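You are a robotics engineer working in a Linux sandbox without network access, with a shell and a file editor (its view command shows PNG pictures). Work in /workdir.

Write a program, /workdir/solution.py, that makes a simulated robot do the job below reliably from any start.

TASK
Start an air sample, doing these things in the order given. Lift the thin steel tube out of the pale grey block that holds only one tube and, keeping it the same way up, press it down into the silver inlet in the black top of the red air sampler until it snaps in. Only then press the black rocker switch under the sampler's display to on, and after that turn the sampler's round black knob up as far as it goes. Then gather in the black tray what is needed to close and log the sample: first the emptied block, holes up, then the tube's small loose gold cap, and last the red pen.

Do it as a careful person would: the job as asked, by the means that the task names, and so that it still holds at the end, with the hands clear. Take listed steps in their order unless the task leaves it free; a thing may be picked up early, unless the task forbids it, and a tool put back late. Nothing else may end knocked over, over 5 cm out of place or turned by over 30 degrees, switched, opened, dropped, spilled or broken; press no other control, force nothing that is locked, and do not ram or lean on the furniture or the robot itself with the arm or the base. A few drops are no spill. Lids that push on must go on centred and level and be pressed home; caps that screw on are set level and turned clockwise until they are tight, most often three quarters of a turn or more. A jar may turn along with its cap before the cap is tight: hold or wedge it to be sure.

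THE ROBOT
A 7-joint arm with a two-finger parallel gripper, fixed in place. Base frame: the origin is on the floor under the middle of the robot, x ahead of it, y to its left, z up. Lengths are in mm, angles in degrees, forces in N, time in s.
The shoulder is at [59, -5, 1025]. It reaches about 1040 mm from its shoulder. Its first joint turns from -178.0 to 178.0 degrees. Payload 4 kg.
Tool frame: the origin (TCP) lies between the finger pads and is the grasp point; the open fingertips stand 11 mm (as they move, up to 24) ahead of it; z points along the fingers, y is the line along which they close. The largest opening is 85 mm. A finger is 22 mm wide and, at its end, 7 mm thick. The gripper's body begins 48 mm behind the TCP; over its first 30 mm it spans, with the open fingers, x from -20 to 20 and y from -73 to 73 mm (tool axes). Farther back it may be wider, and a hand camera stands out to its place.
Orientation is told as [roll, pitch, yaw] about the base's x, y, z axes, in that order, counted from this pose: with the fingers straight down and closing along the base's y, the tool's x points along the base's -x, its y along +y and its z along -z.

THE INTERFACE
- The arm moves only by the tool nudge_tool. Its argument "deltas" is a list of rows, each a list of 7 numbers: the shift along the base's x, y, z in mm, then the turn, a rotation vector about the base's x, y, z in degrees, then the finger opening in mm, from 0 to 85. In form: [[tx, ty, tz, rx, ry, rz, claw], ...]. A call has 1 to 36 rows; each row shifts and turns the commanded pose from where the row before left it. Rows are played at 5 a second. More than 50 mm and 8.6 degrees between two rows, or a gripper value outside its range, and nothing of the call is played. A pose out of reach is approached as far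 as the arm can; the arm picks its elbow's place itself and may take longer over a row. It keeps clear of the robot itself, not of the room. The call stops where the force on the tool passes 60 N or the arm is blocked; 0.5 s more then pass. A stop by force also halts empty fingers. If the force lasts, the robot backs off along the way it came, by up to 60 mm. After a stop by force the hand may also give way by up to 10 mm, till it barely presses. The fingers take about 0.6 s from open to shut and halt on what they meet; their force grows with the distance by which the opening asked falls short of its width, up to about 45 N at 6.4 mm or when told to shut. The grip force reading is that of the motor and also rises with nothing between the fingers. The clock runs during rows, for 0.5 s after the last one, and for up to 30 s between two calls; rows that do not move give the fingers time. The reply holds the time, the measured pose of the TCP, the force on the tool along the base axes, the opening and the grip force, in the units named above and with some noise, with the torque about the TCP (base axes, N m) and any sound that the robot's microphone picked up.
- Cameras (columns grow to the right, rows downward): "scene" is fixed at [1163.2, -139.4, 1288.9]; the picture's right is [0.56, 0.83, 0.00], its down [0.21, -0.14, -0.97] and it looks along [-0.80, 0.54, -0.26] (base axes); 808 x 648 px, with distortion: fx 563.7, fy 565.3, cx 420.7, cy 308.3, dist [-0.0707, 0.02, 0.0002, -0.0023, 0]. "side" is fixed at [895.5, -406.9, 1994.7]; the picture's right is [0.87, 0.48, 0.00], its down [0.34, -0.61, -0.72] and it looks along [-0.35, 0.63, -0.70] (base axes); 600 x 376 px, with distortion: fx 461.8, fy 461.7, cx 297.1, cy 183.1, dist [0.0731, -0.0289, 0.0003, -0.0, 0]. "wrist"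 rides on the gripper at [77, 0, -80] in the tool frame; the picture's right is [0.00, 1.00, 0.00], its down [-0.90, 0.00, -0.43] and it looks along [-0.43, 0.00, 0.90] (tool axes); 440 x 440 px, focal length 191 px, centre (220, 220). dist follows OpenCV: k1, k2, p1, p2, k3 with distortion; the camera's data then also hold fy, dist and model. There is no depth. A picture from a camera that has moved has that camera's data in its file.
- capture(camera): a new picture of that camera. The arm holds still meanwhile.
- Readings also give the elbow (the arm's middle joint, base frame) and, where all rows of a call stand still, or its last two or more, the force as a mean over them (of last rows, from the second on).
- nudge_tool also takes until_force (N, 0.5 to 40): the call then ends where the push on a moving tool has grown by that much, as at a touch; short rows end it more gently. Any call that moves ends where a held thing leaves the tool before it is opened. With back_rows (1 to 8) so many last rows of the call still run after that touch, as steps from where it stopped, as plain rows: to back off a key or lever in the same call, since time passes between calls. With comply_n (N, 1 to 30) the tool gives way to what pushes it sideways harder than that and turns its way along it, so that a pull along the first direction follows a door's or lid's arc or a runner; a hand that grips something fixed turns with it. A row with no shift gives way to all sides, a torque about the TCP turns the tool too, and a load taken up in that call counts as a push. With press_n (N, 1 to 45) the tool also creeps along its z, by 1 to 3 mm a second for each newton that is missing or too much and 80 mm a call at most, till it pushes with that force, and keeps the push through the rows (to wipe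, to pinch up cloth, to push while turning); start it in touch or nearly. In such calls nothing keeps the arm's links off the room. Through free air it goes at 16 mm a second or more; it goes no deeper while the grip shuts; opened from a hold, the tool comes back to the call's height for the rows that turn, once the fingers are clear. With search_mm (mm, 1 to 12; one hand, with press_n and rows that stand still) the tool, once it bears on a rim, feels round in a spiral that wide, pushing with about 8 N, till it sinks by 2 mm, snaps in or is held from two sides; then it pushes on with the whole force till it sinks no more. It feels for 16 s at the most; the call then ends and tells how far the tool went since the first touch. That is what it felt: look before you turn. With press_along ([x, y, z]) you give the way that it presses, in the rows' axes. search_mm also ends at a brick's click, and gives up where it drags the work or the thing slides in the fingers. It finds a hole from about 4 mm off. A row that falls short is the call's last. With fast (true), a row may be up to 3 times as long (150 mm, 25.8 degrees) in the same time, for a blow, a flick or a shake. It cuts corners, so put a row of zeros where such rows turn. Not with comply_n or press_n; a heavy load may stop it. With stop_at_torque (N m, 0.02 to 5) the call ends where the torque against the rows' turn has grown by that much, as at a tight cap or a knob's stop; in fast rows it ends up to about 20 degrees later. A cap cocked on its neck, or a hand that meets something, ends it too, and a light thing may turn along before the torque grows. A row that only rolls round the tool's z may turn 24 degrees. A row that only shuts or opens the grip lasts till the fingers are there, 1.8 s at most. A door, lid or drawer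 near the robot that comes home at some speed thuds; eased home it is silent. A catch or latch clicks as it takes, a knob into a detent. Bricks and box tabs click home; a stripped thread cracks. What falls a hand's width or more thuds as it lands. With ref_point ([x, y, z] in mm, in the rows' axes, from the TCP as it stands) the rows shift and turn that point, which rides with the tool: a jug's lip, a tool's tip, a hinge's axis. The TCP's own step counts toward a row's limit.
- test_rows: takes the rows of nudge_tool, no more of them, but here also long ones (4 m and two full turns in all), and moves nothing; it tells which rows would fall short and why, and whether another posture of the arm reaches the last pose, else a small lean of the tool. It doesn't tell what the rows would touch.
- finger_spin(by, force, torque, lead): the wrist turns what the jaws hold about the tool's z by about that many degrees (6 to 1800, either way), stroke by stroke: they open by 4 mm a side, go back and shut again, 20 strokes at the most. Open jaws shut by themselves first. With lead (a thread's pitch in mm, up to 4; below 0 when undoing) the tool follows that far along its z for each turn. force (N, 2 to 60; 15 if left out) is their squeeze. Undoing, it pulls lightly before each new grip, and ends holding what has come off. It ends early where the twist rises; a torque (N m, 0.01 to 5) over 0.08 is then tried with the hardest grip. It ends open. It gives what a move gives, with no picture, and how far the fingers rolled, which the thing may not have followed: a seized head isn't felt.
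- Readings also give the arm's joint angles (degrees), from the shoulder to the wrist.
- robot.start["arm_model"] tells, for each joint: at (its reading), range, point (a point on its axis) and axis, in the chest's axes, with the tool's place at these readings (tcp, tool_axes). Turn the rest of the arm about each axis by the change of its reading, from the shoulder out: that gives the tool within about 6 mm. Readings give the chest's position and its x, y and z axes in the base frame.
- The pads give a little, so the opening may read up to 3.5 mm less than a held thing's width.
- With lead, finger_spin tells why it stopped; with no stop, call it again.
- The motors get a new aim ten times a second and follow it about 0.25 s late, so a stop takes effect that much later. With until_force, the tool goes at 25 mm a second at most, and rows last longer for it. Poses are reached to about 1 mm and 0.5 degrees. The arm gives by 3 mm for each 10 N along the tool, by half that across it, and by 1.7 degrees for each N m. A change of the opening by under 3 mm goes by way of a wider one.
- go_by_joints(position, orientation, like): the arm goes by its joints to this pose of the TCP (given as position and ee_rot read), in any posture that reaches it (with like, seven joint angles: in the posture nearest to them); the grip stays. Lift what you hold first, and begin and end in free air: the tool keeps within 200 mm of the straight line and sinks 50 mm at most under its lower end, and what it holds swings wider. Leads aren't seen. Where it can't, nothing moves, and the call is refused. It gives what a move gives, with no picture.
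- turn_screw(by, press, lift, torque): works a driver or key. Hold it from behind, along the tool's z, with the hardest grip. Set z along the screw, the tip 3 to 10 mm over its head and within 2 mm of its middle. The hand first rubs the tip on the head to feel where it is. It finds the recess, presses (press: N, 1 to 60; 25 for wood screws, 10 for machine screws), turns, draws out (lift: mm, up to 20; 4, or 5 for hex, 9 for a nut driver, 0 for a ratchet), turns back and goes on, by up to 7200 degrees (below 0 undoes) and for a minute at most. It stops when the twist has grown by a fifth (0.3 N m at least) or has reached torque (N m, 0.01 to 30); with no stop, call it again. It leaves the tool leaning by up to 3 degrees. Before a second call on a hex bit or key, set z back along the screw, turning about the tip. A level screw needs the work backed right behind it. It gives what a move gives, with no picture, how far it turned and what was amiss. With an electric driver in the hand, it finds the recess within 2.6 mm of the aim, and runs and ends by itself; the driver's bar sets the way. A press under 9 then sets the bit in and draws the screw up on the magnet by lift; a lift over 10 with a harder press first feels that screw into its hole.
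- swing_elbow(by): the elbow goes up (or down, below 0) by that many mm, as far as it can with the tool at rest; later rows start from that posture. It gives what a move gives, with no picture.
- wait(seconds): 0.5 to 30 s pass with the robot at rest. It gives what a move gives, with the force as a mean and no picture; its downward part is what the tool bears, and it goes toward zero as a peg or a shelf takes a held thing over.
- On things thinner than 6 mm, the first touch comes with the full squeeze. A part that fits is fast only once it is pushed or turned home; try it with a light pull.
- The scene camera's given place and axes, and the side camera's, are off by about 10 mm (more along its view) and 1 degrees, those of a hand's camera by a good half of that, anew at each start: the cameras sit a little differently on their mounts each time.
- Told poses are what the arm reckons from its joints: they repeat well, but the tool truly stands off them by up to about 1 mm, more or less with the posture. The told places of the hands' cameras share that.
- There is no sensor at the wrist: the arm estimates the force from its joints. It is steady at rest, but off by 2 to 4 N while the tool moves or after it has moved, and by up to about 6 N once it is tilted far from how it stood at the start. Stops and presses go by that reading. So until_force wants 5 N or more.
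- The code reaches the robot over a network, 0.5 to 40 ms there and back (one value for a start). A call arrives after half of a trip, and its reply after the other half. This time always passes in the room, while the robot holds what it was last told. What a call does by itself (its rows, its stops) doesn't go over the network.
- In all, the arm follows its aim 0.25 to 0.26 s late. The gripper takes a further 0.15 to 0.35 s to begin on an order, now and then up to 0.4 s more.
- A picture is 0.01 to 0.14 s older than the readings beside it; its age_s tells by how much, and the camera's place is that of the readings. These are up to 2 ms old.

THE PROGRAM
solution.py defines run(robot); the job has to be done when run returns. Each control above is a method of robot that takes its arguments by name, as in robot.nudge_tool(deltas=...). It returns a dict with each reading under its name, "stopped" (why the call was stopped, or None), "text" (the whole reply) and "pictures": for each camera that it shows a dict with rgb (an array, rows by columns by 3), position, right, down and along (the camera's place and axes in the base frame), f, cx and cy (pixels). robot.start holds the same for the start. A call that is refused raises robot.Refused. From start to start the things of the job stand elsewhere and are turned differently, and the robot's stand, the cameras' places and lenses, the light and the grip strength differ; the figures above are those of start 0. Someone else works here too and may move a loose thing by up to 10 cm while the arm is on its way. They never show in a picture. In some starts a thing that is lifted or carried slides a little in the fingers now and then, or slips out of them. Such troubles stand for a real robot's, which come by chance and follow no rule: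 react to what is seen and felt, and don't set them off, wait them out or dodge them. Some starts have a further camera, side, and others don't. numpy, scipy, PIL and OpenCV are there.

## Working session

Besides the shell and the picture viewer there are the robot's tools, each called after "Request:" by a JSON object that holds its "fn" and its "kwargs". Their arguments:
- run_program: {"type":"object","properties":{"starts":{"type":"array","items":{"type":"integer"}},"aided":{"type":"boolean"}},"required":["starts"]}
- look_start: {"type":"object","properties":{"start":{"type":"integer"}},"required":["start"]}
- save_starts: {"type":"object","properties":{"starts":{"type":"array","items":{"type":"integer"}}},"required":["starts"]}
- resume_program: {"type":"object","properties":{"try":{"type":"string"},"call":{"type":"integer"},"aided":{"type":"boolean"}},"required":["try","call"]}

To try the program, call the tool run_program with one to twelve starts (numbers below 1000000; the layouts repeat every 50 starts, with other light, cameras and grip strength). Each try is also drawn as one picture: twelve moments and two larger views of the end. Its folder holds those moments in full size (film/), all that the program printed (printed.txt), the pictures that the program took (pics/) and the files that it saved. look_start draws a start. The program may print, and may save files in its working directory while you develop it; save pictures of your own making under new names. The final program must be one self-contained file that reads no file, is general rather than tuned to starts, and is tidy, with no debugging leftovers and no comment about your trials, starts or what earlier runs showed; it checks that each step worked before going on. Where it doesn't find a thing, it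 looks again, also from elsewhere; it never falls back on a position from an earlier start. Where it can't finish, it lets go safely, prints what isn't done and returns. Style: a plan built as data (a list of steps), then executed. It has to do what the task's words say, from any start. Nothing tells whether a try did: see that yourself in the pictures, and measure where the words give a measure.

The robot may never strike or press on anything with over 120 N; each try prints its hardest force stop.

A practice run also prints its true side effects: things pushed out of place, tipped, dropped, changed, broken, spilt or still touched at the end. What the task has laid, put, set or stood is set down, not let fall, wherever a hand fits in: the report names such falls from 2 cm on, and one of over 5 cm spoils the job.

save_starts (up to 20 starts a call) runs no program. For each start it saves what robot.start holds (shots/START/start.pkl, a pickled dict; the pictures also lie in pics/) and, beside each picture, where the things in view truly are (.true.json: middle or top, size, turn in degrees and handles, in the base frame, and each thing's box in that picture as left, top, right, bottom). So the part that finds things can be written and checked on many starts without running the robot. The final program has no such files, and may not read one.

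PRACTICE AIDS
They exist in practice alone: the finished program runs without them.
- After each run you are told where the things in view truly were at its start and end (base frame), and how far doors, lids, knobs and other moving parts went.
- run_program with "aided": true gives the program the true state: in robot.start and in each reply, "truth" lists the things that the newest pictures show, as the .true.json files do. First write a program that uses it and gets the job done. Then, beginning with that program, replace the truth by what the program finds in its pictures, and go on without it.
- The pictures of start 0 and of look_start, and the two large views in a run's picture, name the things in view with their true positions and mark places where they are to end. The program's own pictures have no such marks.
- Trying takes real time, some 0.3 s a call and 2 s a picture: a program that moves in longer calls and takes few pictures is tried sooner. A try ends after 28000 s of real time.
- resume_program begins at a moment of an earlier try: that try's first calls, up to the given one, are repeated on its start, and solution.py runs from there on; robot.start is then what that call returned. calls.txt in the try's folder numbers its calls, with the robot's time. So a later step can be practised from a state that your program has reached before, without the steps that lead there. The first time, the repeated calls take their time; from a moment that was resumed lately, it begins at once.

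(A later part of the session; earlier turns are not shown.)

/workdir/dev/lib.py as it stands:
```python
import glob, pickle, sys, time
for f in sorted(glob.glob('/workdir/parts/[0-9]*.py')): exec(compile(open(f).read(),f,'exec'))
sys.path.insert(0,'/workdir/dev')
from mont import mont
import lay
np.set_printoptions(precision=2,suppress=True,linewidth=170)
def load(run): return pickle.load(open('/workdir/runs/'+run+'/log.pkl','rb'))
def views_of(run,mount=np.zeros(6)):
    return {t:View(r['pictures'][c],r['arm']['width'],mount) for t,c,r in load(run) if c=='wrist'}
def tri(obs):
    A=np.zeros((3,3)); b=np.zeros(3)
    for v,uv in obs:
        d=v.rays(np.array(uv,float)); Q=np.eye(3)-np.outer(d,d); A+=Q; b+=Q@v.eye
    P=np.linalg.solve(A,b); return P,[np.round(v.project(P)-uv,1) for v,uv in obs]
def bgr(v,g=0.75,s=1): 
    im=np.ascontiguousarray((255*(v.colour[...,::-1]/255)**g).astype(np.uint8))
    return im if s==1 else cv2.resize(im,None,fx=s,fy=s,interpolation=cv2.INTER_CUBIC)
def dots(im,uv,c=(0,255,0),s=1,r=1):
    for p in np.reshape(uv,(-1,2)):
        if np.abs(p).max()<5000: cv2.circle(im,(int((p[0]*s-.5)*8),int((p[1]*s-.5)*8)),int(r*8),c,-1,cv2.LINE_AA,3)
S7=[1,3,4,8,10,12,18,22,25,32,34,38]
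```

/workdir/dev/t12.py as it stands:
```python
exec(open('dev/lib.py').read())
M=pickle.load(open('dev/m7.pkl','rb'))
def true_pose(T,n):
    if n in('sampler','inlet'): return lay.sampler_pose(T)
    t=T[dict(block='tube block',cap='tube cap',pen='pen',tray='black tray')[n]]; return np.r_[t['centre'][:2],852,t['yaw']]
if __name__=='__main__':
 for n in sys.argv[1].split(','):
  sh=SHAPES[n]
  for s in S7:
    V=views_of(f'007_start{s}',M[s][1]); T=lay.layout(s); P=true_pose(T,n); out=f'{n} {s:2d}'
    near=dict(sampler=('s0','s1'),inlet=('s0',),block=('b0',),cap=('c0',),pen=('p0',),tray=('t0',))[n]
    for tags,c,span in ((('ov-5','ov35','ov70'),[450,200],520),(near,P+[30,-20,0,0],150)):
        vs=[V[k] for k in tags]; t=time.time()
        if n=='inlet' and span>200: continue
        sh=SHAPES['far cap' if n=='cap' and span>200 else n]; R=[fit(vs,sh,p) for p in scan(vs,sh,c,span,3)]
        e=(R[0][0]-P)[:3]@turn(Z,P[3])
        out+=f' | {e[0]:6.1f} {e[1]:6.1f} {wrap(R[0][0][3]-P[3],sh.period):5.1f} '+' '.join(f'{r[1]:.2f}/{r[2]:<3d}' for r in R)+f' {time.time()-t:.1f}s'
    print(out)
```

```bash
cd /workdir && cat parts/50_arm.py parts/60_ways.py
```

```text
# ---------------------------------------------------------------- the arm

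class Chain:
    """The arm's kinematics, to rehearse moves before they are made."""

    def __init__(self, start):
        model, chest = start["arm_model"], np.array(start["chest position"])
        self.rest, self.limits = np.array(model["at"]), np.array(model["range"]) + [3, -3]
        self.pivots, self.hinges = np.array(model["point"]) + chest, unit(model["axis"])
        self.tool = Tool(np.array(model["tcp"]) + chest, Rotation.from_matrix(np.transpose(model["tool_axes"])).as_matrix())
        self.cross = np.cross(np.eye(3), self.hinges[:, None])

    def forward(self, joints):
        """The tool's pose, and the joints' pivots and hinges, for one posture or a stack of them."""
        angles = np.radians(joints - self.rest)[..., None, None]
        steps = np.eye(3) + np.sin(angles) * self.cross + (1 - np.cos(angles)) * (self.cross @ self.cross)
        links = np.diff(np.vstack([self.pivots, self.tool.at]), axis=0)
        turned = np.stack(list(itertools.accumulate(np.moveaxis(steps, -3, 0), np.matmul)), -3)
        spans = (turned @ links[..., None])[..., 0]
        ends = self.pivots[0] + np.cumsum(spans, -2)
        return Tool(ends[..., -1, :], turned[..., -1, :, :] @ self.tool.axes), ends - spans, (turned @ self.hinges[..., None])[..., 0]

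    def follow(self, joints, path, rounds=2):
        """The postures along a stack of tool poses, with the least joint motion, or None where the arm can't follow."""
        postures = []
        for at, axes in zip(*path):
            before = joints
            for _ in range(rounds):
                tool, pivots, hinges = self.forward(joints)
                error = np.r_[(at - tool.at) / 1000, np.cross(tool.axes.T, axes.T).sum(0) / 2]
                jacobian = np.hstack([np.cross(hinges, tool.at - pivots) / 1000, hinges])
                joints = joints + np.degrees(jacobian @ np.linalg.solve(jacobian.T @ jacobian + 1e-5 * np.eye(6), error))
            beyond = np.maximum(self.limits[:, 0] - joints, joints - self.limits[:, 1])
            nearing = np.abs(joints - self.limits.mean(1)) > np.abs(before - self.limits.mean(1)) + 0.5
            if np.abs(error).max() > 0.004 or np.abs(joints - before).max() > 15 or np.any((beyond > 3) | (beyond > 0) & nearing):
                return None
            postures.append(joints)
        return np.array(postures)

    def postures(self, tool):
        """Postures that put the tool at a pose, those with a high elbow first."""
        def variants(axes):
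            first, middle, last = Rotation.from_matrix(axes).as_euler("ZYZ", degrees=True)
            return wrap(np.array([[first, middle, last], [first + 180, -middle, last + 180]]))

        wrist = tool.backed(HAND).at
        for swivel in (0, 20, -20, 40, -40):
            elbow = elbow_place(wrist, swivel)
            upper, fore = unit(elbow - SHOULDER), unit(wrist - elbow)
            hinge = unit(np.cross(upper, fore))
            shoulder = min(variants(np.column_stack([np.cross(hinge, upper), hinge, upper])), key=lambda angles: abs(angles[2]))
            wrists = variants(np.array([np.cross(hinge, fore), hinge, fore]) @ tool.axes @ turn(Z, 180))
            for angles in sorted(wrists, key=lambda angles: abs(angles[0]) + abs(angles[2])):
                guess = np.r_[shoulder * [1, 1, -1], np.degrees(np.arccos(upper @ fore)), angles * [-1, 1, -1]]
                found = self.follow(guess, Tool(tool.at[None], tool.axes[None]), 4)
                if found is not None and self.allows(found[0]):
                    yield found[0]

    def allows(self, joints):
        return np.all((joints > self.limits[:, 0]) & (joints < self.limits[:, 1]))

    def gaps(self, room, postures, stretch):
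        """The clearance of the hand and of the links in each posture."""
        tool, pivots, _ = self.forward(postures)
        shares = np.linspace(0.45, 2, 12)[:, None]
        shoulder, elbow, wrist = (pivots[:, None, joint] for joint in (1, 3, 5))
        links = shoulder + np.minimum(shares, 1) * (elbow - shoulder) + np.maximum(shares - 1, 0) * (wrist - elbow)
        return np.minimum(room.hand_gaps(tool, stretch), room.clearance(links, 55.0))

    def rehearse(self, room, joints, stretches):
        """The posture at the end of a path, or None if the arm can't follow it or comes too close to something."""
        for stretch in stretches:
            postures = self.follow(joints, glide([self.forward(joints)[0], *stretch.poses], 14, 4))
            if postures is None or not roomy(self.gaps(room, postures, stretch), stretch.margin):
                return None
            joints = postures[-1]
        return joints

    def route(self, room, start, goal, opening, random):
        """Postures through which the joints can go straight from one posture to another, or None."""
        stretch = Stretch((), opening)

        def clear(a, b):
            return roomy(self.gaps(room, np.linspace(a, b, int(np.abs((b - a) * [3, 3, 2, 2, 1, 1, 0.5]).max() / 4) + 2), stretch), TRANSIT)

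        if clear(start, goal):
            return [goal]
        trees = [[[start]], [[goal]]]
        for side in [0, 1] * 70:
            branch = trees[side][random.integers(len(trees[side])) * random.integers(2)]
            via = branch[-1] + random.normal([0, -18, 0, -5, 0, 0, 0], [12, 12, 8, 15, 15, 20, 10])
            if not (self.allows(via) and self.gaps(room, via[None], stretch)[0] > TRANSIT and clear(branch[-1], via)):
                continue
            trees[side].append(branch + [via])
            for other in trees[1 - side][:-4:-1]:
                if clear(via, other[-1]):
                    whole = branch + [via] + other[::-1]
                    return (whole[::-1] if side else whole)[1:]
        return None


class Arm:
    """The robot's arm, with the pose that it was last told and its last readings."""

    def __init__(self, robot, room):
        self.robot, self.room, self.chain = robot, room, Chain(robot.start)
        self.random = np.random.default_rng(0)
        self.opening, self.sounds = 85.0, []
        self.note(robot.start)
        self.told = self.tool

    def note(self, reply):
        self.tool = Tool(np.array(reply["position"], float),
                         Rotation.from_euler("xyz", reply["ee_rot"], degrees=True).as_matrix() @ FINGERS_DOWN)
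        self.joints, self.width, self.stopped = np.array(reply["joint angles"], float), reply["width"], reply["stopped"]
        self.sounds += [line for line in reply["text"].splitlines() if line.startswith("heard")]

    def heard(self, sound):
        return any(sound in line for line in self.sounds)

    def rows(self, poses, step, angle):
        path = glide([self.told, *poses], step, angle)
        shifts, spins = np.diff(path.at, axis=0), twist(path.axes[:-1], path.axes[1:])
        return np.column_stack([shifts, spins, np.full(len(shifts), self.opening)]).tolist()

    def move(self, *poses, step=35, angle=7, **limits):
        """Move through poses. With a limit on force or torque, tell whether that ended the move."""
        rows = self.rows(poses, step, angle)
        for first in range(0, len(rows), 36):
            self.note(self.robot.nudge_tool(deltas=rows[first:first + 36], **limits))
            if self.stopped:
                break
        short = np.linalg.norm(self.tool.at - poses[-1].at) > 12 or np.linalg.norm(twist(self.tool.axes, poses[-1].axes)) > 6
        self.told = self.tool if self.stopped or short else poses[-1]
        if limits and self.stopped and "as was asked" in self.stopped:
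            return True
        if self.stopped or short:
            raise Trouble(self.stopped or "the arm fell short of its goal")
        return False

    def grip(self, opening):
        """Open or shut the fingers, and return the width at which they halt."""
        self.opening = float(opening)
        self.note(self.robot.nudge_tool(deltas=[[0, 0, 0, 0, 0, 0, self.opening]] * 2))
        if self.stopped:
            self.told = self.tool
        return self.width

    def can(self, stretches, joints=None):
        return self.chain.rehearse(self.room, self.joints if joints is None else joints, stretches) is not None

    def in_reach(self, poses):
        rows = self.rows(poses, 1000, 60)
        return len(rows) > 36 or "fall short" not in self.robot.test_rows(deltas=rows)["text"]

    def swing(self, route):
        """Go by the joints through postures, in pieces so short that the way between them is known."""
        for goal in route:
            pieces = int(np.abs(goal - self.joints)[:6].max() / 30) + 1
            for joints in np.linspace(self.joints, goal, pieces + 1)[1:]:
                tool = self.chain.forward(joints)[0]
                angles = Rotation.from_matrix(tool.axes @ FINGERS_DOWN).as_euler("xyz", degrees=True)
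                try:
                    self.note(self.robot.go_by_joints(position=tool.at.tolist(), orientation=angles.tolist(), like=joints.tolist()))
                except self.robot.Refused:
                    return False
                self.told = self.tool if self.stopped else tool
                if self.stopped:
                    raise Trouble(self.stopped)
                if np.abs(self.joints - joints).max() > 20:
                    return False
        return True

    def postures_for(self, room, start, stretches):
        """Postures with the tool at a pose, from which the arm can follow a path."""
        there = Stretch((), stretches[0].opening if stretches else self.opening)
        if room.admits(start, stretches) and room.hand_gaps(start, there) > 8:
            for joints in self.chain.postures(start):
                if self.chain.gaps(room, joints[None], there)[0] > 8 and self.chain.rehearse(room, joints, stretches) is not None:
                    yield joints

    def go(self, start, stretches=()):
        """Take the empty hand to a pose, in a posture from which it can follow a path. Tell whether it got there."""
        transit = Stretch([start], self.opening, TRANSIT)
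        if self.room.admits(start, stretches) and self.can([transit, *stretches]) and self.in_reach([start]):
            self.move(start)
            if self.can(stretches):
                return True
        for joints in itertools.islice(self.postures_for(self.room, start, stretches), 3):
            route = self.chain.route(self.room, self.joints, joints, self.opening, self.random)
            if route and self.swing(route) and self.can(stretches):
                return True
        return False


# ---------------------------------------------------------------- ways to handle the things
#
# A way is a start pose and the stretches that follow it, worked out from the things' poses and a few choices.
# The lists of choices hold the easiest first.

Way = namedtuple("Way", "start stretches")
TUBE_GRIP = 64.0
TRAY_FLOOR = 4.0

# spots: where along it the thing may be gripped; height: of the fingertips above its underside; period: of its
# symmetry; slots: its possible places in the tray, as (x, y, yaw).
Item = namedtuple("Item", "width height period spots openings leans slots")
ITEMS = {
    "block": Item(42, 8.0, 180, (0, 25, -25), (62, 51), (0, 12, -12, 22, -22), [(0, 32, 0), (0, -32, 0), (58, 0, 90), (-58, 0, 90)]),
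    "cap": Item(11, 2.5, 60, (0,), (36, 22), (0,), [(x, 0, yaw) for x in (90, -90, 45, -45) for yaw in (30, 0)]),
    "pen": Item(10, 2.0, 180, (14, -8, 36, -28, 56), (32, 19), (0,),
                [(0, y, 0) for y in (38, -38, 55, -55)] + [(x, 0, 90) for x in (15, -15, 60, -60)]),
}
Grip = namedtuple("Grip", "side tilt lean spot opening")


def ranked(cost, *options):
    return sorted(itertools.product(*options), key=lambda choice: cost(*choice))


def outward(point):
    return bearing(point[:3] - SHOULDER)


def stepped_back(tool, back, up):
    return tool.shifted(Z * up - unit(flat(tool.axes[:, 2])) * back)


def fingertips_at(point, azimuth, tilt, opening):
    """The tool with the lowest edge of its fingertips at a point."""
    axes = aim(azimuth, tilt)
    return Tool(point + axes @ [11, 0, -fingertip(opening)], axes)


def pinch(azimuth, tilt, width, height):
    """The tool gripping a low thing that stands at the origin, with its fingertips at a height."""
    return fingertips_at(Z * height + heading(azimuth) * (19 * np.sin(np.radians(tilt)) ** 2 - 11), azimuth, tilt, width)


def on_face(tool, control, sampler):
    """A tool pose given over a control as if the sampler's face were level, in the base frame."""
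    return Tool(FACE @ tool.at + control, FACE @ tool.axes).placed(sampler)


def seating(things, held, at_inlet, rise, lifted):
    """The stretches that take the tube on to the inlet, seat it and leave it; held is the tool's pose on the tube."""
    inlet = place(INLET, things["sampler"])
    seat = held.placed(np.r_[inlet, outward(inlet) + at_inlet])
    above, load = seat.shifted(Z * 35), (np.linspace(0 * Z, Z * TUBE_LENGTH, 6) - held.at) @ held.axes
    via = Tool(at_height(above.at + rise * (lifted[-1].at - above.at), above.at[2] + 10), above.axes)
    return [Stretch([*lifted, via, above], TUBE_WIDTH, 14, ["tube", "fallen tube"], load),
            Stretch([seat], TUBE_WIDTH, 2),
            Stretch([stepped_back(seat, 110, 25)], 40, 2, ["seated tube"])]


def tube_way(things, tilt, at_block, at_inlet, rise):
    """Grip the tube in its block from the side, carry it upright and seat it."""
    foot, held = place(TUBE_FOOT, things["block"]), Tool(Z * TUBE_GRIP, aim(0, tilt)).backed(6)
    grasp = held.placed(np.r_[foot, outward(foot) + at_block])
    return Way(stepped_back(grasp, 100, 30), [
        Stretch([grasp], 40, 2, ["tube"]),
        Stretch([grasp.shifted(Z * 45)], TUBE_WIDTH, 2, ["tube"]),
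        *seating(things, held, at_inlet, rise, [grasp.shifted(Z * 70)])])


TUBE_CHOICES = ranked(lambda tilt, at_block, at_inlet, rise: 2 * abs(tilt - 72) + abs(at_block) + abs(at_inlet) + 30 * rise,
                      (70, 80, 60, 50), (0, 20, -20, 40, -40, 60, -60), (0, 20, -20), (0.5, 0.75, 1, 1.2))


def fallen_tube_way(things, tilt, at_inlet, rise, away):
    """Pinch the lying tube from above, raise it with its gold end down and seat it."""
    pose, sampler = things["fallen tube"], things["sampler"]
    held = Tool(Z * TUBE_GRIP, aim(0, tilt)).backed(fingertip(TUBE_WIDTH) - 3.2 + 11 * abs(np.cos(np.radians(tilt))))
    grasp = held.turned(Y, 91, 0 * Z).shifted([-TUBE_LENGTH / 2, 0, 5]).placed(pose)
    clear = grasp.shifted(Z * 80 + unit(flat(pose[:3] - sampler[:3])) * away)
    turned = clear.turned(Z, wrap(outward(sampler) + at_inlet - pose[3]), clear.at).shifted(Z * 40)
    return Way(grasp.backed(105), [
        Stretch([grasp], 26, 0, ["fallen tube"]),
        Stretch([grasp.shifted(Z * 40)], TUBE_WIDTH, 0, ["fallen tube"]),
        *seating(things, held, at_inlet, rise, [clear, turned])])


FALLEN_TUBE_CHOICES = ranked(lambda tilt, at_inlet, rise, away: 3 * abs(tilt - 86) + abs(at_inlet) + 30 * rise + away / 5,
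                             (86, 78, 70, 60, 50, 94, 102), (0, 25, -25), (0.6, 1, 1.3), (0, 80))


def nut_way(things, swing, flat_side, tilt):
    """Grip the nut of the inlet by two of its flats and turn the sampler on the spot."""
    top, azimuth = place(INLET - Z * 6, things["sampler"]), things["sampler"][3] + flat_side
    grasp = fingertips_at(top + heading(azimuth) * 3, azimuth, tilt, NUT_WIDTH)
    arc, own = [grasp.turned(Z, angle, top) for angle in np.linspace(0, swing, 7)], ["body", "seated tube"]
    return Way(grasp.shifted(Z * 30).backed(50), [
        Stretch([grasp.shifted(Z * 10), grasp], 36, 2, own),
        Stretch(arc, 36, 2, own),
        Stretch([arc[-1].shifted(Z * 10), arc[-1].shifted(Z * 30).backed(50)], 36, 2, own)])


def nut_choices(things, swing):
    def cost(part, flat_side, tilt):
        off_line = wrap(things["sampler"][3] + flat_side + part / 2 - outward(things["sampler"]))
        return 3 * abs(swing - part) + abs(off_line) + abs(tilt - 55)

    return ranked(cost, [np.clip(swing, -most, most) for most in (75, 50, 30)], range(0, 360, 60), (55, 60, 48))


def rocker_way(things, azimuth, tilt, room):
    """Push the upper end of the rocker in with the shut fingertips."""
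    def at_depth(height):
        edge = Y * (7 + 7 * abs(np.cos(np.radians(azimuth))))
        return on_face(fingertips_at(edge + Z * height, azimuth, tilt, 0), ROCKER, things["sampler"])

    return Way(at_depth(24 + room / 2).backed(30 + room / 2), [
        Stretch([at_depth(24)], 0, 4), Stretch([at_depth(9)], 0, 4, ["rocker"]), Stretch([at_depth(24)], 0, 4, ["rocker"])])


ROCKER_CHOICES = ranked(lambda azimuth, tilt, room: abs(azimuth + 90) / 3 + abs(tilt - 30) - room / 4,
                        range(-195, 16, 15), (15, 30, 45, 55, 63, 70, 75), (80, 10))


def knob_grip(things, azimuth, tilt):
    return on_face(pinch(azimuth, tilt, KNOB_WIDTH, 4.5 + tilt / 22), KNOB, things["sampler"])


def knob_way(things, azimuth, tilt, stroke, room):
    """Reach round the knob and go through one clockwise stroke."""
    arc = [knob_grip(things, azimuth - angle, tilt) for angle in np.linspace(0, stroke, stroke // 5 + 1)]
    out = heading(things["sampler"][3] - 90) * (10 + room / 2)
    return Way(arc[0].backed(45 + room / 4).shifted(out), [Stretch([arc[0].backed(30), arc[0]], 48, 2, ["knob"]), Stretch(arc, 48, 2, ["knob"])])


KNOB_CHOICES = ranked(lambda azimuth, tilt, stroke, room: tilt / 3 - stroke - room / 4,
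                      range(-180, 180, 12), (0, 20, 40, 55, 65, 72, 78, 84), (95, 64, 38, 24), (80, 0))


def in_slot(tray, name, slot, end):
    yaw = tray[3] + slot[2] + end
    return np.r_[place([*slot[:2], TRAY_FLOOR], tray) - heading(yaw) * box_of(name)[:, 0].mean(), yaw]


def lies_in(tray, name, pose):
    return np.all(np.abs(local(place(corners_of(box_of(name)), pose), tray)[:, :2]) < [128, 93])


def holding(name, grip):
    """The tool's pose in the frame of a thing that it holds."""
    return pinch(grip.side, grip.tilt, ITEMS[name].width, ITEMS[name].height).shifted(X * grip.spot)


def pick_way(things, name, grip):
    """Grip a thing from above and lift it."""
    item = ITEMS[name]
    grasp = holding(name, grip).turned(heading(grip.side), grip.lean, Z * 15).shifted(Z * 0.4 * abs(grip.lean)).placed(things[name])
    return Way(grasp.backed(105), [
        Stretch([grasp], grip.opening, 1.5 - item.height * 0.1),
        Stretch([grasp.shifted(Z * (72 + abs(grip.lean) / 2))], item.width, 1, [name])])


def gather_way(things, name, grip, slot, end, pull):
    """Pick a thing up, carry it low over the bench and set it down in the tray."""
    start, picking = pick_way(things, name, grip)
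    held, width = holding(name, grip), ITEMS[name].width
    release = held.placed(in_slot(things["tray"], name, slot, end))
    load = (box_points(box_of(name), 12) - held.at) @ held.axes
    lifted, hover = picking[-1].poses[-1], release.shifted(Z * 70)
    via = lifted.shifted((0.3 - pull / 700) * (hover.at - lifted.at) - heading(outward(things[name])) * pull)
    return Way(start, [
        *picking,
        Stretch([via, hover], width, 12, [name], load),
        Stretch([release], width + 14, 3, [name], load + Z @ held.axes * 2),
        Stretch([release.backed(110)], width + 14, 3, [name])])


def gather_choices(room, name):
    """The choices for a thing, by how little the hand leans and turns."""
    item, pose, tray = ITEMS[name], room.things[name], room.things["tray"]

    def cost(_, grip, slot, end, pull):
        first, last = pose[3] + grip.side, tray[3] + slot[2] + end + grip.side
        turning = abs(wrap(first - outward(pose))) + abs(wrap(last - outward(tray))) + abs(wrap(last - first))
        awkward = grip.tilt + 4 * abs(grip.lean) + abs(grip.spot - item.spots[0]) + 2 * (item.openings[0] - grip.opening)
        return turning / 8 + awkward + pull / 4 + 2 * item.slots.index(slot)

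    sides = range(0, 360, item.period)
    grips = itertools.starmap(Grip, itertools.product(sides, (0, 18, 36, 50), item.leans, item.spots, item.openings))
    grips = [grip for grip in grips if room.admits(*pick_way(room.things, name, grip))]
    return ranked(cost, [name], grips, item.slots, sides, (0, 70, 140, 210))


def survey_poses(stations):
    return [Tool(at_height(SHOULDER + heading(azimuth) * radius, z), aim(azimuth, tilt)) for azimuth, radius, z, tilt in stations]


SURVEYS = [survey_poses([(-5, 330, 1280, 32), (35, 330, 1280, 32), (70, 330, 1280, 32),
                         (75, 420, 1280, 58), (40, 420, 1280, 58), (5, 420, 1280, 58)]),
           survey_poses([(-40, 400, 1200, 40), (-5, 400, 1130, 45), (25, 400, 1130, 45), (55, 400, 1130, 45),
                         (85, 430, 1200, 55), (105, 430, 1280, 50)])]


def lookouts(name, pose):
    """Tool poses from which a thing and its surroundings show, from different sides."""
    if name == "sampler":
        height, stations = 200, [(35, 65, 300), (-35, 65, 300), (15, 50, 330), (-15, 50, 330), (50, 70, 260), (-50, 70, 260)]
    elif name == "inlet":
        height, stations = INLET[2], [(25, 55, 110), (-25, 55, 110), (0, 65, 130), (40, 65, 130), (-40, 65, 130)]
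    else:
        height, stations = 0, [(25, 35, 230), (-25, 35, 230), (0, 15, 200), (50, 45, 200), (-50, 45, 200), (0, 50, 280)]
    return [Tool(pose[:3] + Z * height, aim(outward(pose) + aside, tilt)).backed(distance) for aside, tilt, distance in stations]
```

```bash
cd /workdir && cat parts/70_job.py; cat dev/devtail.py; cat dev/t21.py dev/mock.py
```

```text
# ---------------------------------------------------------------- the job

BENCH_MIDDLE, BENCH_SPAN = np.array([400.0, 220.0]), 680
# Where the tube is tried, in mm along and across the fingers, until it snaps in.
INLET_TRIES = [(0, 0), (-3.5, 0), (3.5, 0), (2, 3.3), (2, -3.3), (-2, 3.3), (-2, -3.3), (7, 0), (-7, 0), (10.5, 0), (-10.5, 0)]


class Job:
    """The steps of the job. Each one checks its own result and raises Trouble if that is not as it should be."""

    def __init__(self, robot):
        self.robot, self.room = robot, Room()
        self.things, self.arm = self.room.things, Arm(robot, self.room)
        self.mount = None
        self.way_back = []
        self.lost_at = None
        self.first_yaw = None

    # Seeing

    def look(self):
        self.arm.note(self.robot.wait(seconds=0.5))
        picture = self.robot.capture(camera="wrist")["pictures"]["wrist"]
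        return View(picture, self.arm.width, np.zeros(6) if self.mount is None else self.mount)

    def record(self, name, pose):
        """Note where a thing has been seen, if it has."""
        if pose is not None:
            if name in ITEMS and "tray" in self.things and lies_in(self.things["tray"], name, pose):
                pose = pose + [0, 0, TRAY_FLOOR, 0]
            self.things[name] = pose
        return pose is not None

    def survey(self, names):
        """Look over the whole bench for things, and from further places for those that do not show."""
        views = []
        for poses in SURVEYS:
            views += [self.look() for pose in poses if self.arm.go(pose)]
            if len(views) > 2:
                self.mount = calibrate(views) if self.mount is None else self.mount
                names = [name for name in names if not self.record(name, spot(views, name, BENCH_MIDDLE, BENCH_SPAN))]
            if not names:
                return views
        raise Trouble("not found: " + ", ".join(names))

    def search(self, name, near=None):
        """Find a thing anew, round the place where it was or else anywhere on the bench. Return the views of it."""
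        views, near = [], self.things[name] if near is None else near
        for pose in lookouts(name, near):
            if self.arm.go(pose):
                views.append(self.look())
                if len(views) > 1 and self.record(name, spot(views, name, near, 160)):
                    return views
        return self.survey([name])

    def shows(self, view, name, span):
        """Whether a close view shows a thing within span of where it should be; its pose is then renewed."""
        last = self.things[name]
        pose = spot([view], name, last, span)
        if pose is None and name == "cap":
            pose = spot([view], "glaring cap", last, span)
        if pose is None or np.linalg.norm(flat(pose[:3] - last[:3])) > 1.5 * span:
            return False
        if name in ("block", "cap"):
            pose[3] = last[3] + wrap(pose[3] - last[3], SHAPES[name].period)
        return self.record(name, pose)

    def confirm(self, name, span=12):
        """Look whether a thing is still where it was. If not, find it again, so that the step can start anew."""
        view, last = self.look(), self.things[name]
        if name == "sampler":
            pose, share, matched = fit([view], SHAPES["face"], last, level_known=False)
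            there = share > 0.7 and matched > 6 and np.abs(pose - last).max() < 8 and self.record(name, pose)
        else:
            there = self.shows(view, name, span) and abs(wrap(self.things[name][3] - last[3])) < 31
        if not there:
            self.let_go()
            self.search(name)
            raise Trouble(f"the {name} is not where it was")
        return view

    def measure_inlet(self):
        views = []
        for pose in lookouts("inlet", self.things["sampler"]):
            if self.arm.go(pose):
                views.append(self.look())
                inlet = spot(views, "inlet", self.things["sampler"], 14, level_known=False) if len(views) > 1 else None
                if inlet is not None:
                    return self.record("sampler", np.r_[inlet[:3], self.things["sampler"][3]])
        self.search("sampler")
        raise Trouble("the inlet is not where it was")

    # Handling

    def approach(self, way_of, choices):
        """Go to the start of the first way that is open, and return its choice."""
        for choice in choices:
            way = way_of(self.things, *choice)
            if self.arm.go(*way):
                self.arm.grip(way.stretches[0].opening)
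                return choice
        raise Trouble("no way is open to the arm")

    def stretches(self, way_of, choice):
        """The poses of each stretch of a way, for the things as they have just been seen."""
        stretches = way_of(self.things, *choice).stretches
        if not self.arm.can(stretches):
            raise Trouble("the way is no longer open")
        return [stretch.poses for stretch in stretches]

    def reach_in(self, poses):
        if self.arm.move(*poses, step=5, until_force=9):
            raise Trouble("the hand met something")

    def seize(self, width, opening=0):
        if abs(self.arm.grip(opening) - width) > 4.5:
            raise Trouble(f"the fingers halted at {self.arm.width:.0f} mm, not at {width:.0f}")

    def carry(self, *poses, step=30):
        """Move what the hand holds, noting the way back."""
        self.way_back[:0] = [*poses[-2::-1], self.arm.told]
        self.arm.move(*poses, step=step)
        if self.arm.width < 2:
            raise Trouble("the load slipped out")

    def set_down(self, pose):
        """Lower what the hand holds until it rests, and let go of it."""
        if not self.arm.move(pose.shifted(-Z * 20), step=2.5, until_force=6):
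            raise Trouble("the load found nothing to rest on")
        self.way_back = []
        self.arm.grip(self.arm.width + 14)

    def let_go(self):
        """Put back what the hand holds, open it and draw it away."""
        arm, way_back, self.way_back = self.arm, self.way_back, []
        if way_back and arm.width > 2:
            arm.move(*way_back[:-1], way_back[-1].shifted(Z * 35), step=25)
            self.set_down(way_back[-1])
        elif way_back:
            self.lost_at = np.r_[at_height(arm.tool.at, BENCH), 0]
        elif arm.opening < arm.width - 1:
            arm.grip(min(arm.width + 14, 85))
        for away in (arm.told.backed(70), arm.told.backed(30), arm.told.shifted(Z * 60)):
            if self.room.hand_gaps(arm.told, Stretch((), arm.opening)) < TRANSIT and arm.can([Stretch([away], arm.opening, 0)]):
                arm.move(away, step=12)

    def workable(self, swing):
        """Whether rocker and knob would be within reach with the sampler turned by an angle."""
        room = Room(dict(self.things, sampler=self.things["sampler"] + [0, 0, 0, swing]), ())
        needs = [(rocker_way, [choice for choice in ROCKER_CHOICES if choice[2] == 10]),
                 (knob_way, [choice for choice in KNOB_CHOICES if choice[2:] == (38, 0)])]
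        return all(any(True for choice in choices for _ in self.arm.postures_for(room, *way_of(room.things, *choice)))
                   for way_of, choices in needs)

    def turn_sampler(self, yaw):
        """Turn the sampler on the spot by the nut of its inlet, with most of its weight taken off its feet."""
        arm = self.arm
        for _ in range(6):
            self.search("sampler")
            swing = wrap(yaw - self.things["sampler"][3])
            if abs(swing) < 10:
                return
            choice = self.approach(nut_way, nut_choices(self.things, swing + 3 * np.sign(swing)))
            (over, grasp), arc, leave = self.stretches(nut_way, choice)
            self.reach_in([over])
            arm.move(grasp.shifted(-Z * 7), step=1.5, until_force=6)
            level = Z * (arm.tool.at[2] + 0.7 - grasp.at[2])
            arm.move(grasp.shifted(level))
            self.seize(NUT_WIDTH, NUT_WIDTH - 5)
            arm.move(*[pose.shifted(level + Z * 7) for pose in arc], arc[-1].shifted(level), step=2, angle=2.5)
            arm.grip(36)
            self.things["sampler"] = self.things["sampler"] + [0, 0, 0, choice[0]]
            arm.move(*leave, step=10)
        raise Trouble("the sampler does not turn")

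    def reach_tube(self):
        """Put the open fingers round the tube, in its block or where it has fallen, and return the rest of the way."""
        if "fallen tube" in self.things:
            way_of, choice = fallen_tube_way, self.approach(fallen_tube_way, FALLEN_TUBE_CHOICES)
            self.confirm("fallen tube")
        else:
            way_of, choice = tube_way, self.approach(tube_way, TUBE_CHOICES)
            if tube_contrast([self.confirm("block")], place(TUBE_FOOT, self.things["block"])) < 0.15:
                if tube_contrast(self.search("block"), place(TUBE_FOOT, self.things["block"])) < 0.15:
                    self.search("fallen tube", self.things["block"] if self.lost_at is None else self.lost_at)
                    self.room.absent = ["tube", "seated tube"]
                raise Trouble("the tube is not where it was")
        grasp, *rest = self.stretches(way_of, choice)
        self.reach_in(grasp)
        return rest

    # The steps

    def find_things(self):
        tool = self.arm.told
        if self.mount is None:
            self.arm.move(Tool(at_height(SHOULDER + heading(outward(tool.at)) * 310, 1140), tool.axes))
        self.survey([name for name in ("sampler", "tray", *ITEMS) if name not in self.things])
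        self.first_yaw = self.things["sampler"][3]
        self.arm.grip(40)

    def expose_controls(self):
        for swing in sorted(range(-120, 121, 12), key=abs):
            if self.workable(swing - 6) and self.workable(swing + 6):
                return swing and self.turn_sampler(self.things["sampler"][3] + swing + 15 * np.sign(swing))
        raise Trouble("the sampler's controls are out of reach")

    def seat_tube(self):
        arm = self.arm
        self.measure_inlet()
        lift, carry, (seat,), leave = self.reach_tube()
        self.look()
        self.seize(TUBE_WIDTH)
        self.carry(*lift, step=10)
        self.carry(*carry)
        self.look()
        self.way_back.insert(0, arm.told)
        arm.sounds.clear()
        for along, across in INLET_TRIES:
            offset = unit(flat(seat.axes[:, 2])) * along + seat.axes[:, 1] * across
            arm.move(Tool(at_height(seat.at + offset, min(arm.told.at[2], seat.at[2] + 25)), seat.axes))
            arm.move(seat.shifted(offset - Z * 14), step=1.5, until_force=7)
            if arm.heard("snap"):
                break
            arm.move(arm.told.shifted(Z * 12))
        else:
            raise Trouble("the tube did not snap in")
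        self.way_back, self.room.absent = [], ["tube", "fallen tube"]
        arm.grip(40)
        arm.move(*leave, step=15)
        if arm.heard("pop") or tube_contrast([self.look()], place(INLET, self.things["sampler"])) < 0.15:
            raise Trouble("the tube does not stand in the inlet")

    def switch_on(self):
        choice = self.approach(rocker_way, ROCKER_CHOICES)
        self.confirm("sampler")
        (near,), (pressed,), _ = self.stretches(rocker_way, choice)
        start = self.arm.told
        self.reach_in([near])
        self.arm.sounds.clear()
        for depth in (0, 1.5, 3, 4.5):
            if self.arm.move(pressed.shifted(unit(pressed.at - near.at) * depth), step=1.5, until_force=9) or self.arm.heard("click"):
                break
        self.arm.move(near, start, step=12)
        if not self.arm.heard("click"):
            raise Trouble("the switch did not click")

    def turn_knob(self):
        arm = self.arm
        choice = self.approach(knob_way, KNOB_CHOICES)
        self.confirm("sampler")
        start, (azimuth, tilt, stroke, _) = arm.told, choice
        way_in, _ = self.stretches(knob_way, choice)
        self.reach_in(way_in)
        expected = None
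        for _ in range(14):
            pointer = pointer_angle(self.look(), self.things["sampler"])
            note("pointer", pointer, expected)
            if pointer is None:
                raise Trouble("the knob's pointer does not show")
            if expected is not None and KNOB_TRAVEL - 8 < pointer < expected - 5:
                return arm.move(*way_in[-2::-1], start, step=12)
            angle = min(stroke, max(KNOB_TRAVEL - pointer, 0) + 12)
            arc = [knob_grip(self.things, azimuth - part, tilt) for part in np.linspace(0, angle, int(angle / 5) + 2)]
            self.seize(KNOB_WIDTH, KNOB_WIDTH - 3)
            arm.move(*arc[1:], angle=5.1)
            arm.grip(48)
            arm.move(*arc[-2::-1], angle=5.1)
            expected = pointer + angle
        raise Trouble("the knob did not reach its stop")

    def restore_sampler(self):
        if abs(wrap(self.things["sampler"][3] - self.first_yaw)) > 10:
            self.turn_sampler(self.first_yaw)

    def gather(self, name):
        arm = self.arm
        if self.lost_at is not None:
            self.search(name, self.lost_at)
            self.lost_at = None
        choice = self.approach(gather_way, gather_choices(self.room, name))
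        self.confirm(name)
        grasp, lift, carry, (release,), leave = self.stretches(gather_way, choice)
        self.reach_in(grasp)
        if name != "cap":
            self.confirm(name, 6)
        self.seize(ITEMS[name].width)
        self.carry(*lift, step=12)
        self.carry(*carry)
        self.look()
        self.way_back.insert(0, arm.told)
        if arm.move(release.shifted(Z * 30), step=5, until_force=8):
            self.let_go()
            self.search("tray")
            raise Trouble(f"the {name} met something above the tray")
        self.set_down(release)
        arm.move(*leave, step=15)
        self.things[name] = in_slot(self.things["tray"], name, *choice[2:4])
        view = self.look()
        seen = self.shows(view, name, 25)
        _, share, matched = fit([view], SHAPES["tray"], self.things["tray"])
        note("tray", name, seen, share, matched)
        if share < 0.6 or matched < 10:
            self.search("tray")
        if not seen:
            self.search(name)
        if not lies_in(self.things["tray"], name, self.things[name]):
            raise Trouble(f"the {name} is not in the tray")

    def withdraw(self):
        if not any(self.arm.go(pose) for pose in SURVEYS[0][:3]):
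            raise Trouble("no way is open to the arm")


Step = namedtuple("Step", "title action arguments", defaults=[()])
ATTEMPTS = 8
PLAN = [
    Step("find the things", Job.find_things),
    Step("bring the sampler's controls within reach", Job.expose_controls),
    Step("press the tube into the inlet", Job.seat_tube),
    Step("press the switch to on", Job.switch_on),
    Step("turn the knob up", Job.turn_knob),
    Step("turn the sampler back as it stood", Job.restore_sampler),
    Step("put the block in the tray", Job.gather, ["block"]),
    Step("put the cap in the tray", Job.gather, ["cap"]),
    Step("put the pen in the tray", Job.gather, ["pen"]),
    Step("take the hand clear", Job.withdraw),
]


def perform(job, step):
    """Do a step, letting go and starting it anew after any trouble. Tell whether it got done."""
    job.lost_at = None
    for _ in range(ATTEMPTS):
        try:
            step.action(job, *step.arguments)
            return True
        except (Trouble, job.robot.Refused) as trouble:
            print(f"{step.title}: {trouble}")
        try:
            job.let_go()
        except (Trouble, job.robot.Refused) as trouble:
            print(f"letting go: {trouble}")
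    return False


def run(robot):
    job = Job(robot)
    for number, step in enumerate(PLAN):
        if not perform(job, step):
            print("Not done: " + "; ".join(left.title for left in PLAN[number:]))
            return
    print("The job is done.")


# ---- development only
import pickle, time as _time, traceback
_run = run
class _Recorder:
    def __init__(s, robot):
        s.r = robot; s.start = robot.start; s.Refused = robot.Refused; s.calls = []; s.f = open('trace.txt', 'w'); s.pics = 0
    def __getattr__(s, name):
        def call(**k):
            try: rep = getattr(s.r, name)(**k)
            except s.Refused as e:
                s.calls.append((name, k, str(e))); s.f.write(f'{len(s.calls)} {name} REFUSED {e}\n'); raise
            s.calls.append((name, k, dict(rep)))
            if name == 'capture': s.f.write(f'{len(s.calls)} picture {s.pics}\n'); s.pics += 1
            elif name == 'test_rows':
                if 'fall short' in rep['text']: s.f.write(f'{len(s.calls)} test_rows {rep["text"][:200]!r}\n')
            elif name != 'wait':
                h = [l for l in rep['text'].splitlines() if l.startswith('heard')]
                s.f.write(f'{len(s.calls)} {name[:5]} {len(k.get("deltas", []))} t={rep["t"]} p={rep["position"]} F={rep["ft_force"]} T={rep["torque"]} w={rep["width"]} q={np.round(rep["joint angles"]).astype(int).tolist()} {h or ""} {(rep["stopped"] or "")[:110]}\n')
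            return rep
        return call
def run(robot):
    rec = _Recorder(robot)
    global print, perform, note
    def note(*a): rec.f.write('... ' + ' '.join(str(round(x, 2)) if isinstance(x, float) else str(x) for x in a) + '\n')
    _print, _perform, _approach = print, perform, Job.approach
    def print(*a): rec.f.write('>>> ' + ' '.join(map(str, a)) + '\n'); _print(*a)
    def perform(job, step):
        rec.f.write(f'== {step.title}\n'); ok = _perform(job, step)
        rec.f.write('   ' + ' '.join(f'{k}={np.round(v, 1).tolist()}' for k, v in job.things.items() if k != 'robot') + '\n'); return ok
    def approach(job, way_of, choices):
        c = _approach(job, way_of, choices); rec.f.write(f'-- {way_of.__name__} {c}\n'); return c
    Job.approach = approach
    try: _run(rec)
    except Exception: print(traceback.format_exc()[-900:])
    finally:
        rec.f.close(); pickle.dump((dict(rec.start), rec.calls), open('calls.pkl', 'wb')); print, perform, Job.approach = _print, _perform, _approach
import re
exec(open('/workdir/dev/mock.py').read())
SW={1:24,3:66,4:48,5:48,10:-48,14:-60,21:-48,23:-36,25:-66,29:-48,31:60,38:-48,39:24}
class J: pass
for i in range(int(sys.argv[1]),int(sys.argv[2])):
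    r,room,arm=setup(i); th=room.things; out=[f'{i}']; th.pop('tube'); th.pop('inlet')
    w,t=first(arm,tube_way,TUBE_CHOICES); out.append(t); room.absent=['tube']
    for n in ('block','cap','pen'):
        t0=time.time(); ch=gather_choices(room,n); t1=time.time()-t0; w,t=first(arm,gather_way,ch); out.append(re.sub(r"Grip|\w+=|'\w+',",'',t)+f'+{t1:.1f}')
        if w:
            c=ch[int(t.split(':')[0])]; th[n]=in_slot(th['tray'],n,*c[2:4])
    print(' | '.join(out),flush=True)
exec(open('/workdir/dev/t12.py').read().split('if __name__')[0])
class Mock:
    """kinematic stand-in for the robot"""
    class Refused(Exception): pass
    def __init__(s,i):
        s.start=pickle.load(open(f'/workdir/shots/{i}/start.pkl','rb')); s.ch=Chain(s.start); s.q=np.array(s.start['joint angles'],float); s.log=[]
    def rep(s):
        t=s.ch.forward(s.q)[0]
        return {'position':t.at,'ee_rot':Rotation.from_matrix(t.axes@FINGERS_DOWN).as_euler('xyz',degrees=True),'joint angles':s.q,'width':85,'stopped':None,'text':''}
    def nudge_tool(s,deltas,**k):
        for r in deltas:
            t=s.ch.forward(s.q)[0]; n=Tool(t.at+r[:3],turn(np.array(r[3:6]),1)@t.axes)
            p=s.ch.follow(s.q,glide([t,n],14,4),3)
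            if p is None: break
            s.q=p[-1]
        return s.rep()
    def test_rows(s,deltas): return {'text':''}
    def go_by_joints(s,position,orientation,like): s.q=np.array(like); s.log.append('J'); return s.rep()
def world(i):
    T=lay.layout(i); th={n:true_pose(T,n) for n in ('sampler','block','cap','pen','tray')}
    th['pen'][:3]-=heading(th['pen'][3])*21.6
    th['tube']=np.r_[place(TUBE_FOOT,th['block']),0]; th['inlet']=th['sampler'].copy()
    return th
def setup(i):
    r=Mock(i); room=Room(world(i)); arm=Arm(r,room); r.q=next(arm.chain.postures(Tool(np.array([460,50,1280.]),aim(5,58)))); arm.note(r.rep()); arm.told=arm.tool
    return r,room,arm
def first(arm,way_of,choices,run=True):
    t=time.time(); arm.robot.log.clear()
    for k,c in enumerate(choices):
        w=way_of(arm.room.things,*c); arm.opening=w.stretches[0].opening
        if arm.go(*w):
            for st in w.stretches: arm.move(*st.poses)
            return w,f'{k}:{c} {"".join(arm.robot.log)} {time.time()-t:.1f}s'.replace(', ',',')
    return None,f'NONE {time.time()-t:.0f}s'
def why(room,way):
    start=way.start; out=[f'start e{ease(start):.2f} g{room.hand_gaps(start,way.stretches[0]._replace(touching=())):.1f}']
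    for st in way.stretches:
        p=glide([start,*st.poses],20,8); start=st.poses[-1]; g=room.hand_gaps(p,st); k=g.argmin(); t=Tool(p.at[k],p.axes[k])
        parts=[n for n in SOLIDS if n not in st.touching and room.hand_gaps(t,st._replace(touching=[*st.touching,n]))>g[k]+.01]
        out.append(f'e{ease(p).min():.2f} g{g.min():.1f}{parts}{"" if roomy(g,st.margin) else "!"}')
    return ' | '.join(out)
```

```bash
cd /workdir && cat dev/tr.sh dev/mk.sh dev/r.py; timeout 400 python dev/t21.py 0 6
```

```text
#!/bin/bash
# compact trace: tr.sh RUN [from-pattern] [lines]
sed -E 's/ T=\[[^]]*\]//; s/ q=\[[^]]*\]//; s/, /,/g; s/ +$//' /workdir/runs/$1/trace.txt | grep -v " go_by .*w=[0-9.]*$" | grep -A${3:-1000} -m1 -- "${2:-==}" | cut -c1-190
#!/bin/bash
# mk.sh script run
cd /workdir; cat parts/[0-9]*.py $1 > solution.py
python3 -c "
exec(open('/workdir/dev/r.py').read())
run_views('$2'); print('\nMOUNT =',np.load('/workdir/runs/$2/mount.npy').tolist())" >> solution.py
exec(open('/workdir/dev/lib.py').read())
def run_views(run):
    start,calls=pickle.load(open(f'/workdir/runs/{run}/calls.pkl','rb'))
    def views(mount):
        out=[]
        for i,(n,k,r) in enumerate(calls):
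            if n=='wait': w=r['width']
            if n=='capture': out.append(View(r['pictures']['wrist'],w,mount)); out[-1].call=i+1
        return out
    import os
    f=f'/workdir/runs/{run}/mount.npy'
    if not os.path.exists(f): np.save(f,calibrate(views(np.zeros(6))[:6]))
    return views(np.load(f))
def show(V,ks,cols=4,s=1,g=0.7,overlay=None,crop=None):
    ims=[]
    for k in ks:
        im=bgr(V[k],g,s)
        for name,pose in (overlay or []): dots(im,V[k].project(place(SHAPES[name].edges[:,0],np.array(pose,float))),(0,255,0),s,1)
        if crop: im=im[int(crop[1]*s):int(crop[3]*s),int(crop[0]*s):int(crop[2]*s)]
        ims.append(im)
    mont(ims,cols,'/workdir/dev/a.png',labels=list(ks))
0 | 0:(70,0,0,0.5) JJJJ 0.1s | 3:((180,0,0,0,62),(0,-32,0),0,0)  0.2s+0.4 | 25:((120,0,0,0,36),(90,0,0),60,0)  0.4s+0.1 | 4:((0,0,0,14,32),(0,38,0),180,0)  0.2s+0.2
1 | 0:(70,0,0,0.5) JJJJ 0.1s | 0:((0,18,0,0,62),(58,0,90),0,0) JJJJJJ 0.2s+0.3 | 3:((120,0,0,0,36),(-90,0,30),300,0)  0.1s+0.1 | 8:((0,0,0,14,32),(-15,0,90),0,0)  0.2s+0.2
2 | 0:(70,0,0,0.5) JJJJ 0.1s | 0:((180,18,0,0,62),(58,0,90),0,0) JJJJJJ 0.2s+0.3 | 4:((120,0,0,0,36),(-90,0,30),120,0)  0.2s+0.1 | 10:((180,0,0,14,32),(-15,0,90),0,0)  0.3s+0.2
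3 | 3:(70,0,0,1) JJJJJJJJ 0.5s | 0:((0,18,0,0,62),(58,0,90),180,0) JJJJJ 0.1s+0.3 | 4:((60,0,0,0,36),(-90,0,30),180,0)  0.2s+0.1 | 9:((180,0,0,14,32),(-15,0,90),0,0)  0.2s+0.2
4 | 0:(70,0,0,0.5) JJJJJJJJ 0.2s | 17:((180,0,0,0,62),(58,0,90),0,70) JJJJ 0.4s+0.4 | 67:((0,0,0,0,36),(-45,0,30),120,0)  0.9s+0.1 | 21:((0,0,0,14,32),(-15,0,90),0,0)  0.4s+0.1
5 | 19:(80,20,0,0.5) JJJJ 0.4s | 0:((180,0,0,0,62),(58,0,90),180,0) JJJJ 0.1s+0.4 | 2:((120,0,0,0,36),(-90,0,30),300,0)  0.1s+0.1 | 6:((180,0,0,14,32),(-15,0,90),180,0)  0.2s+0.2
```

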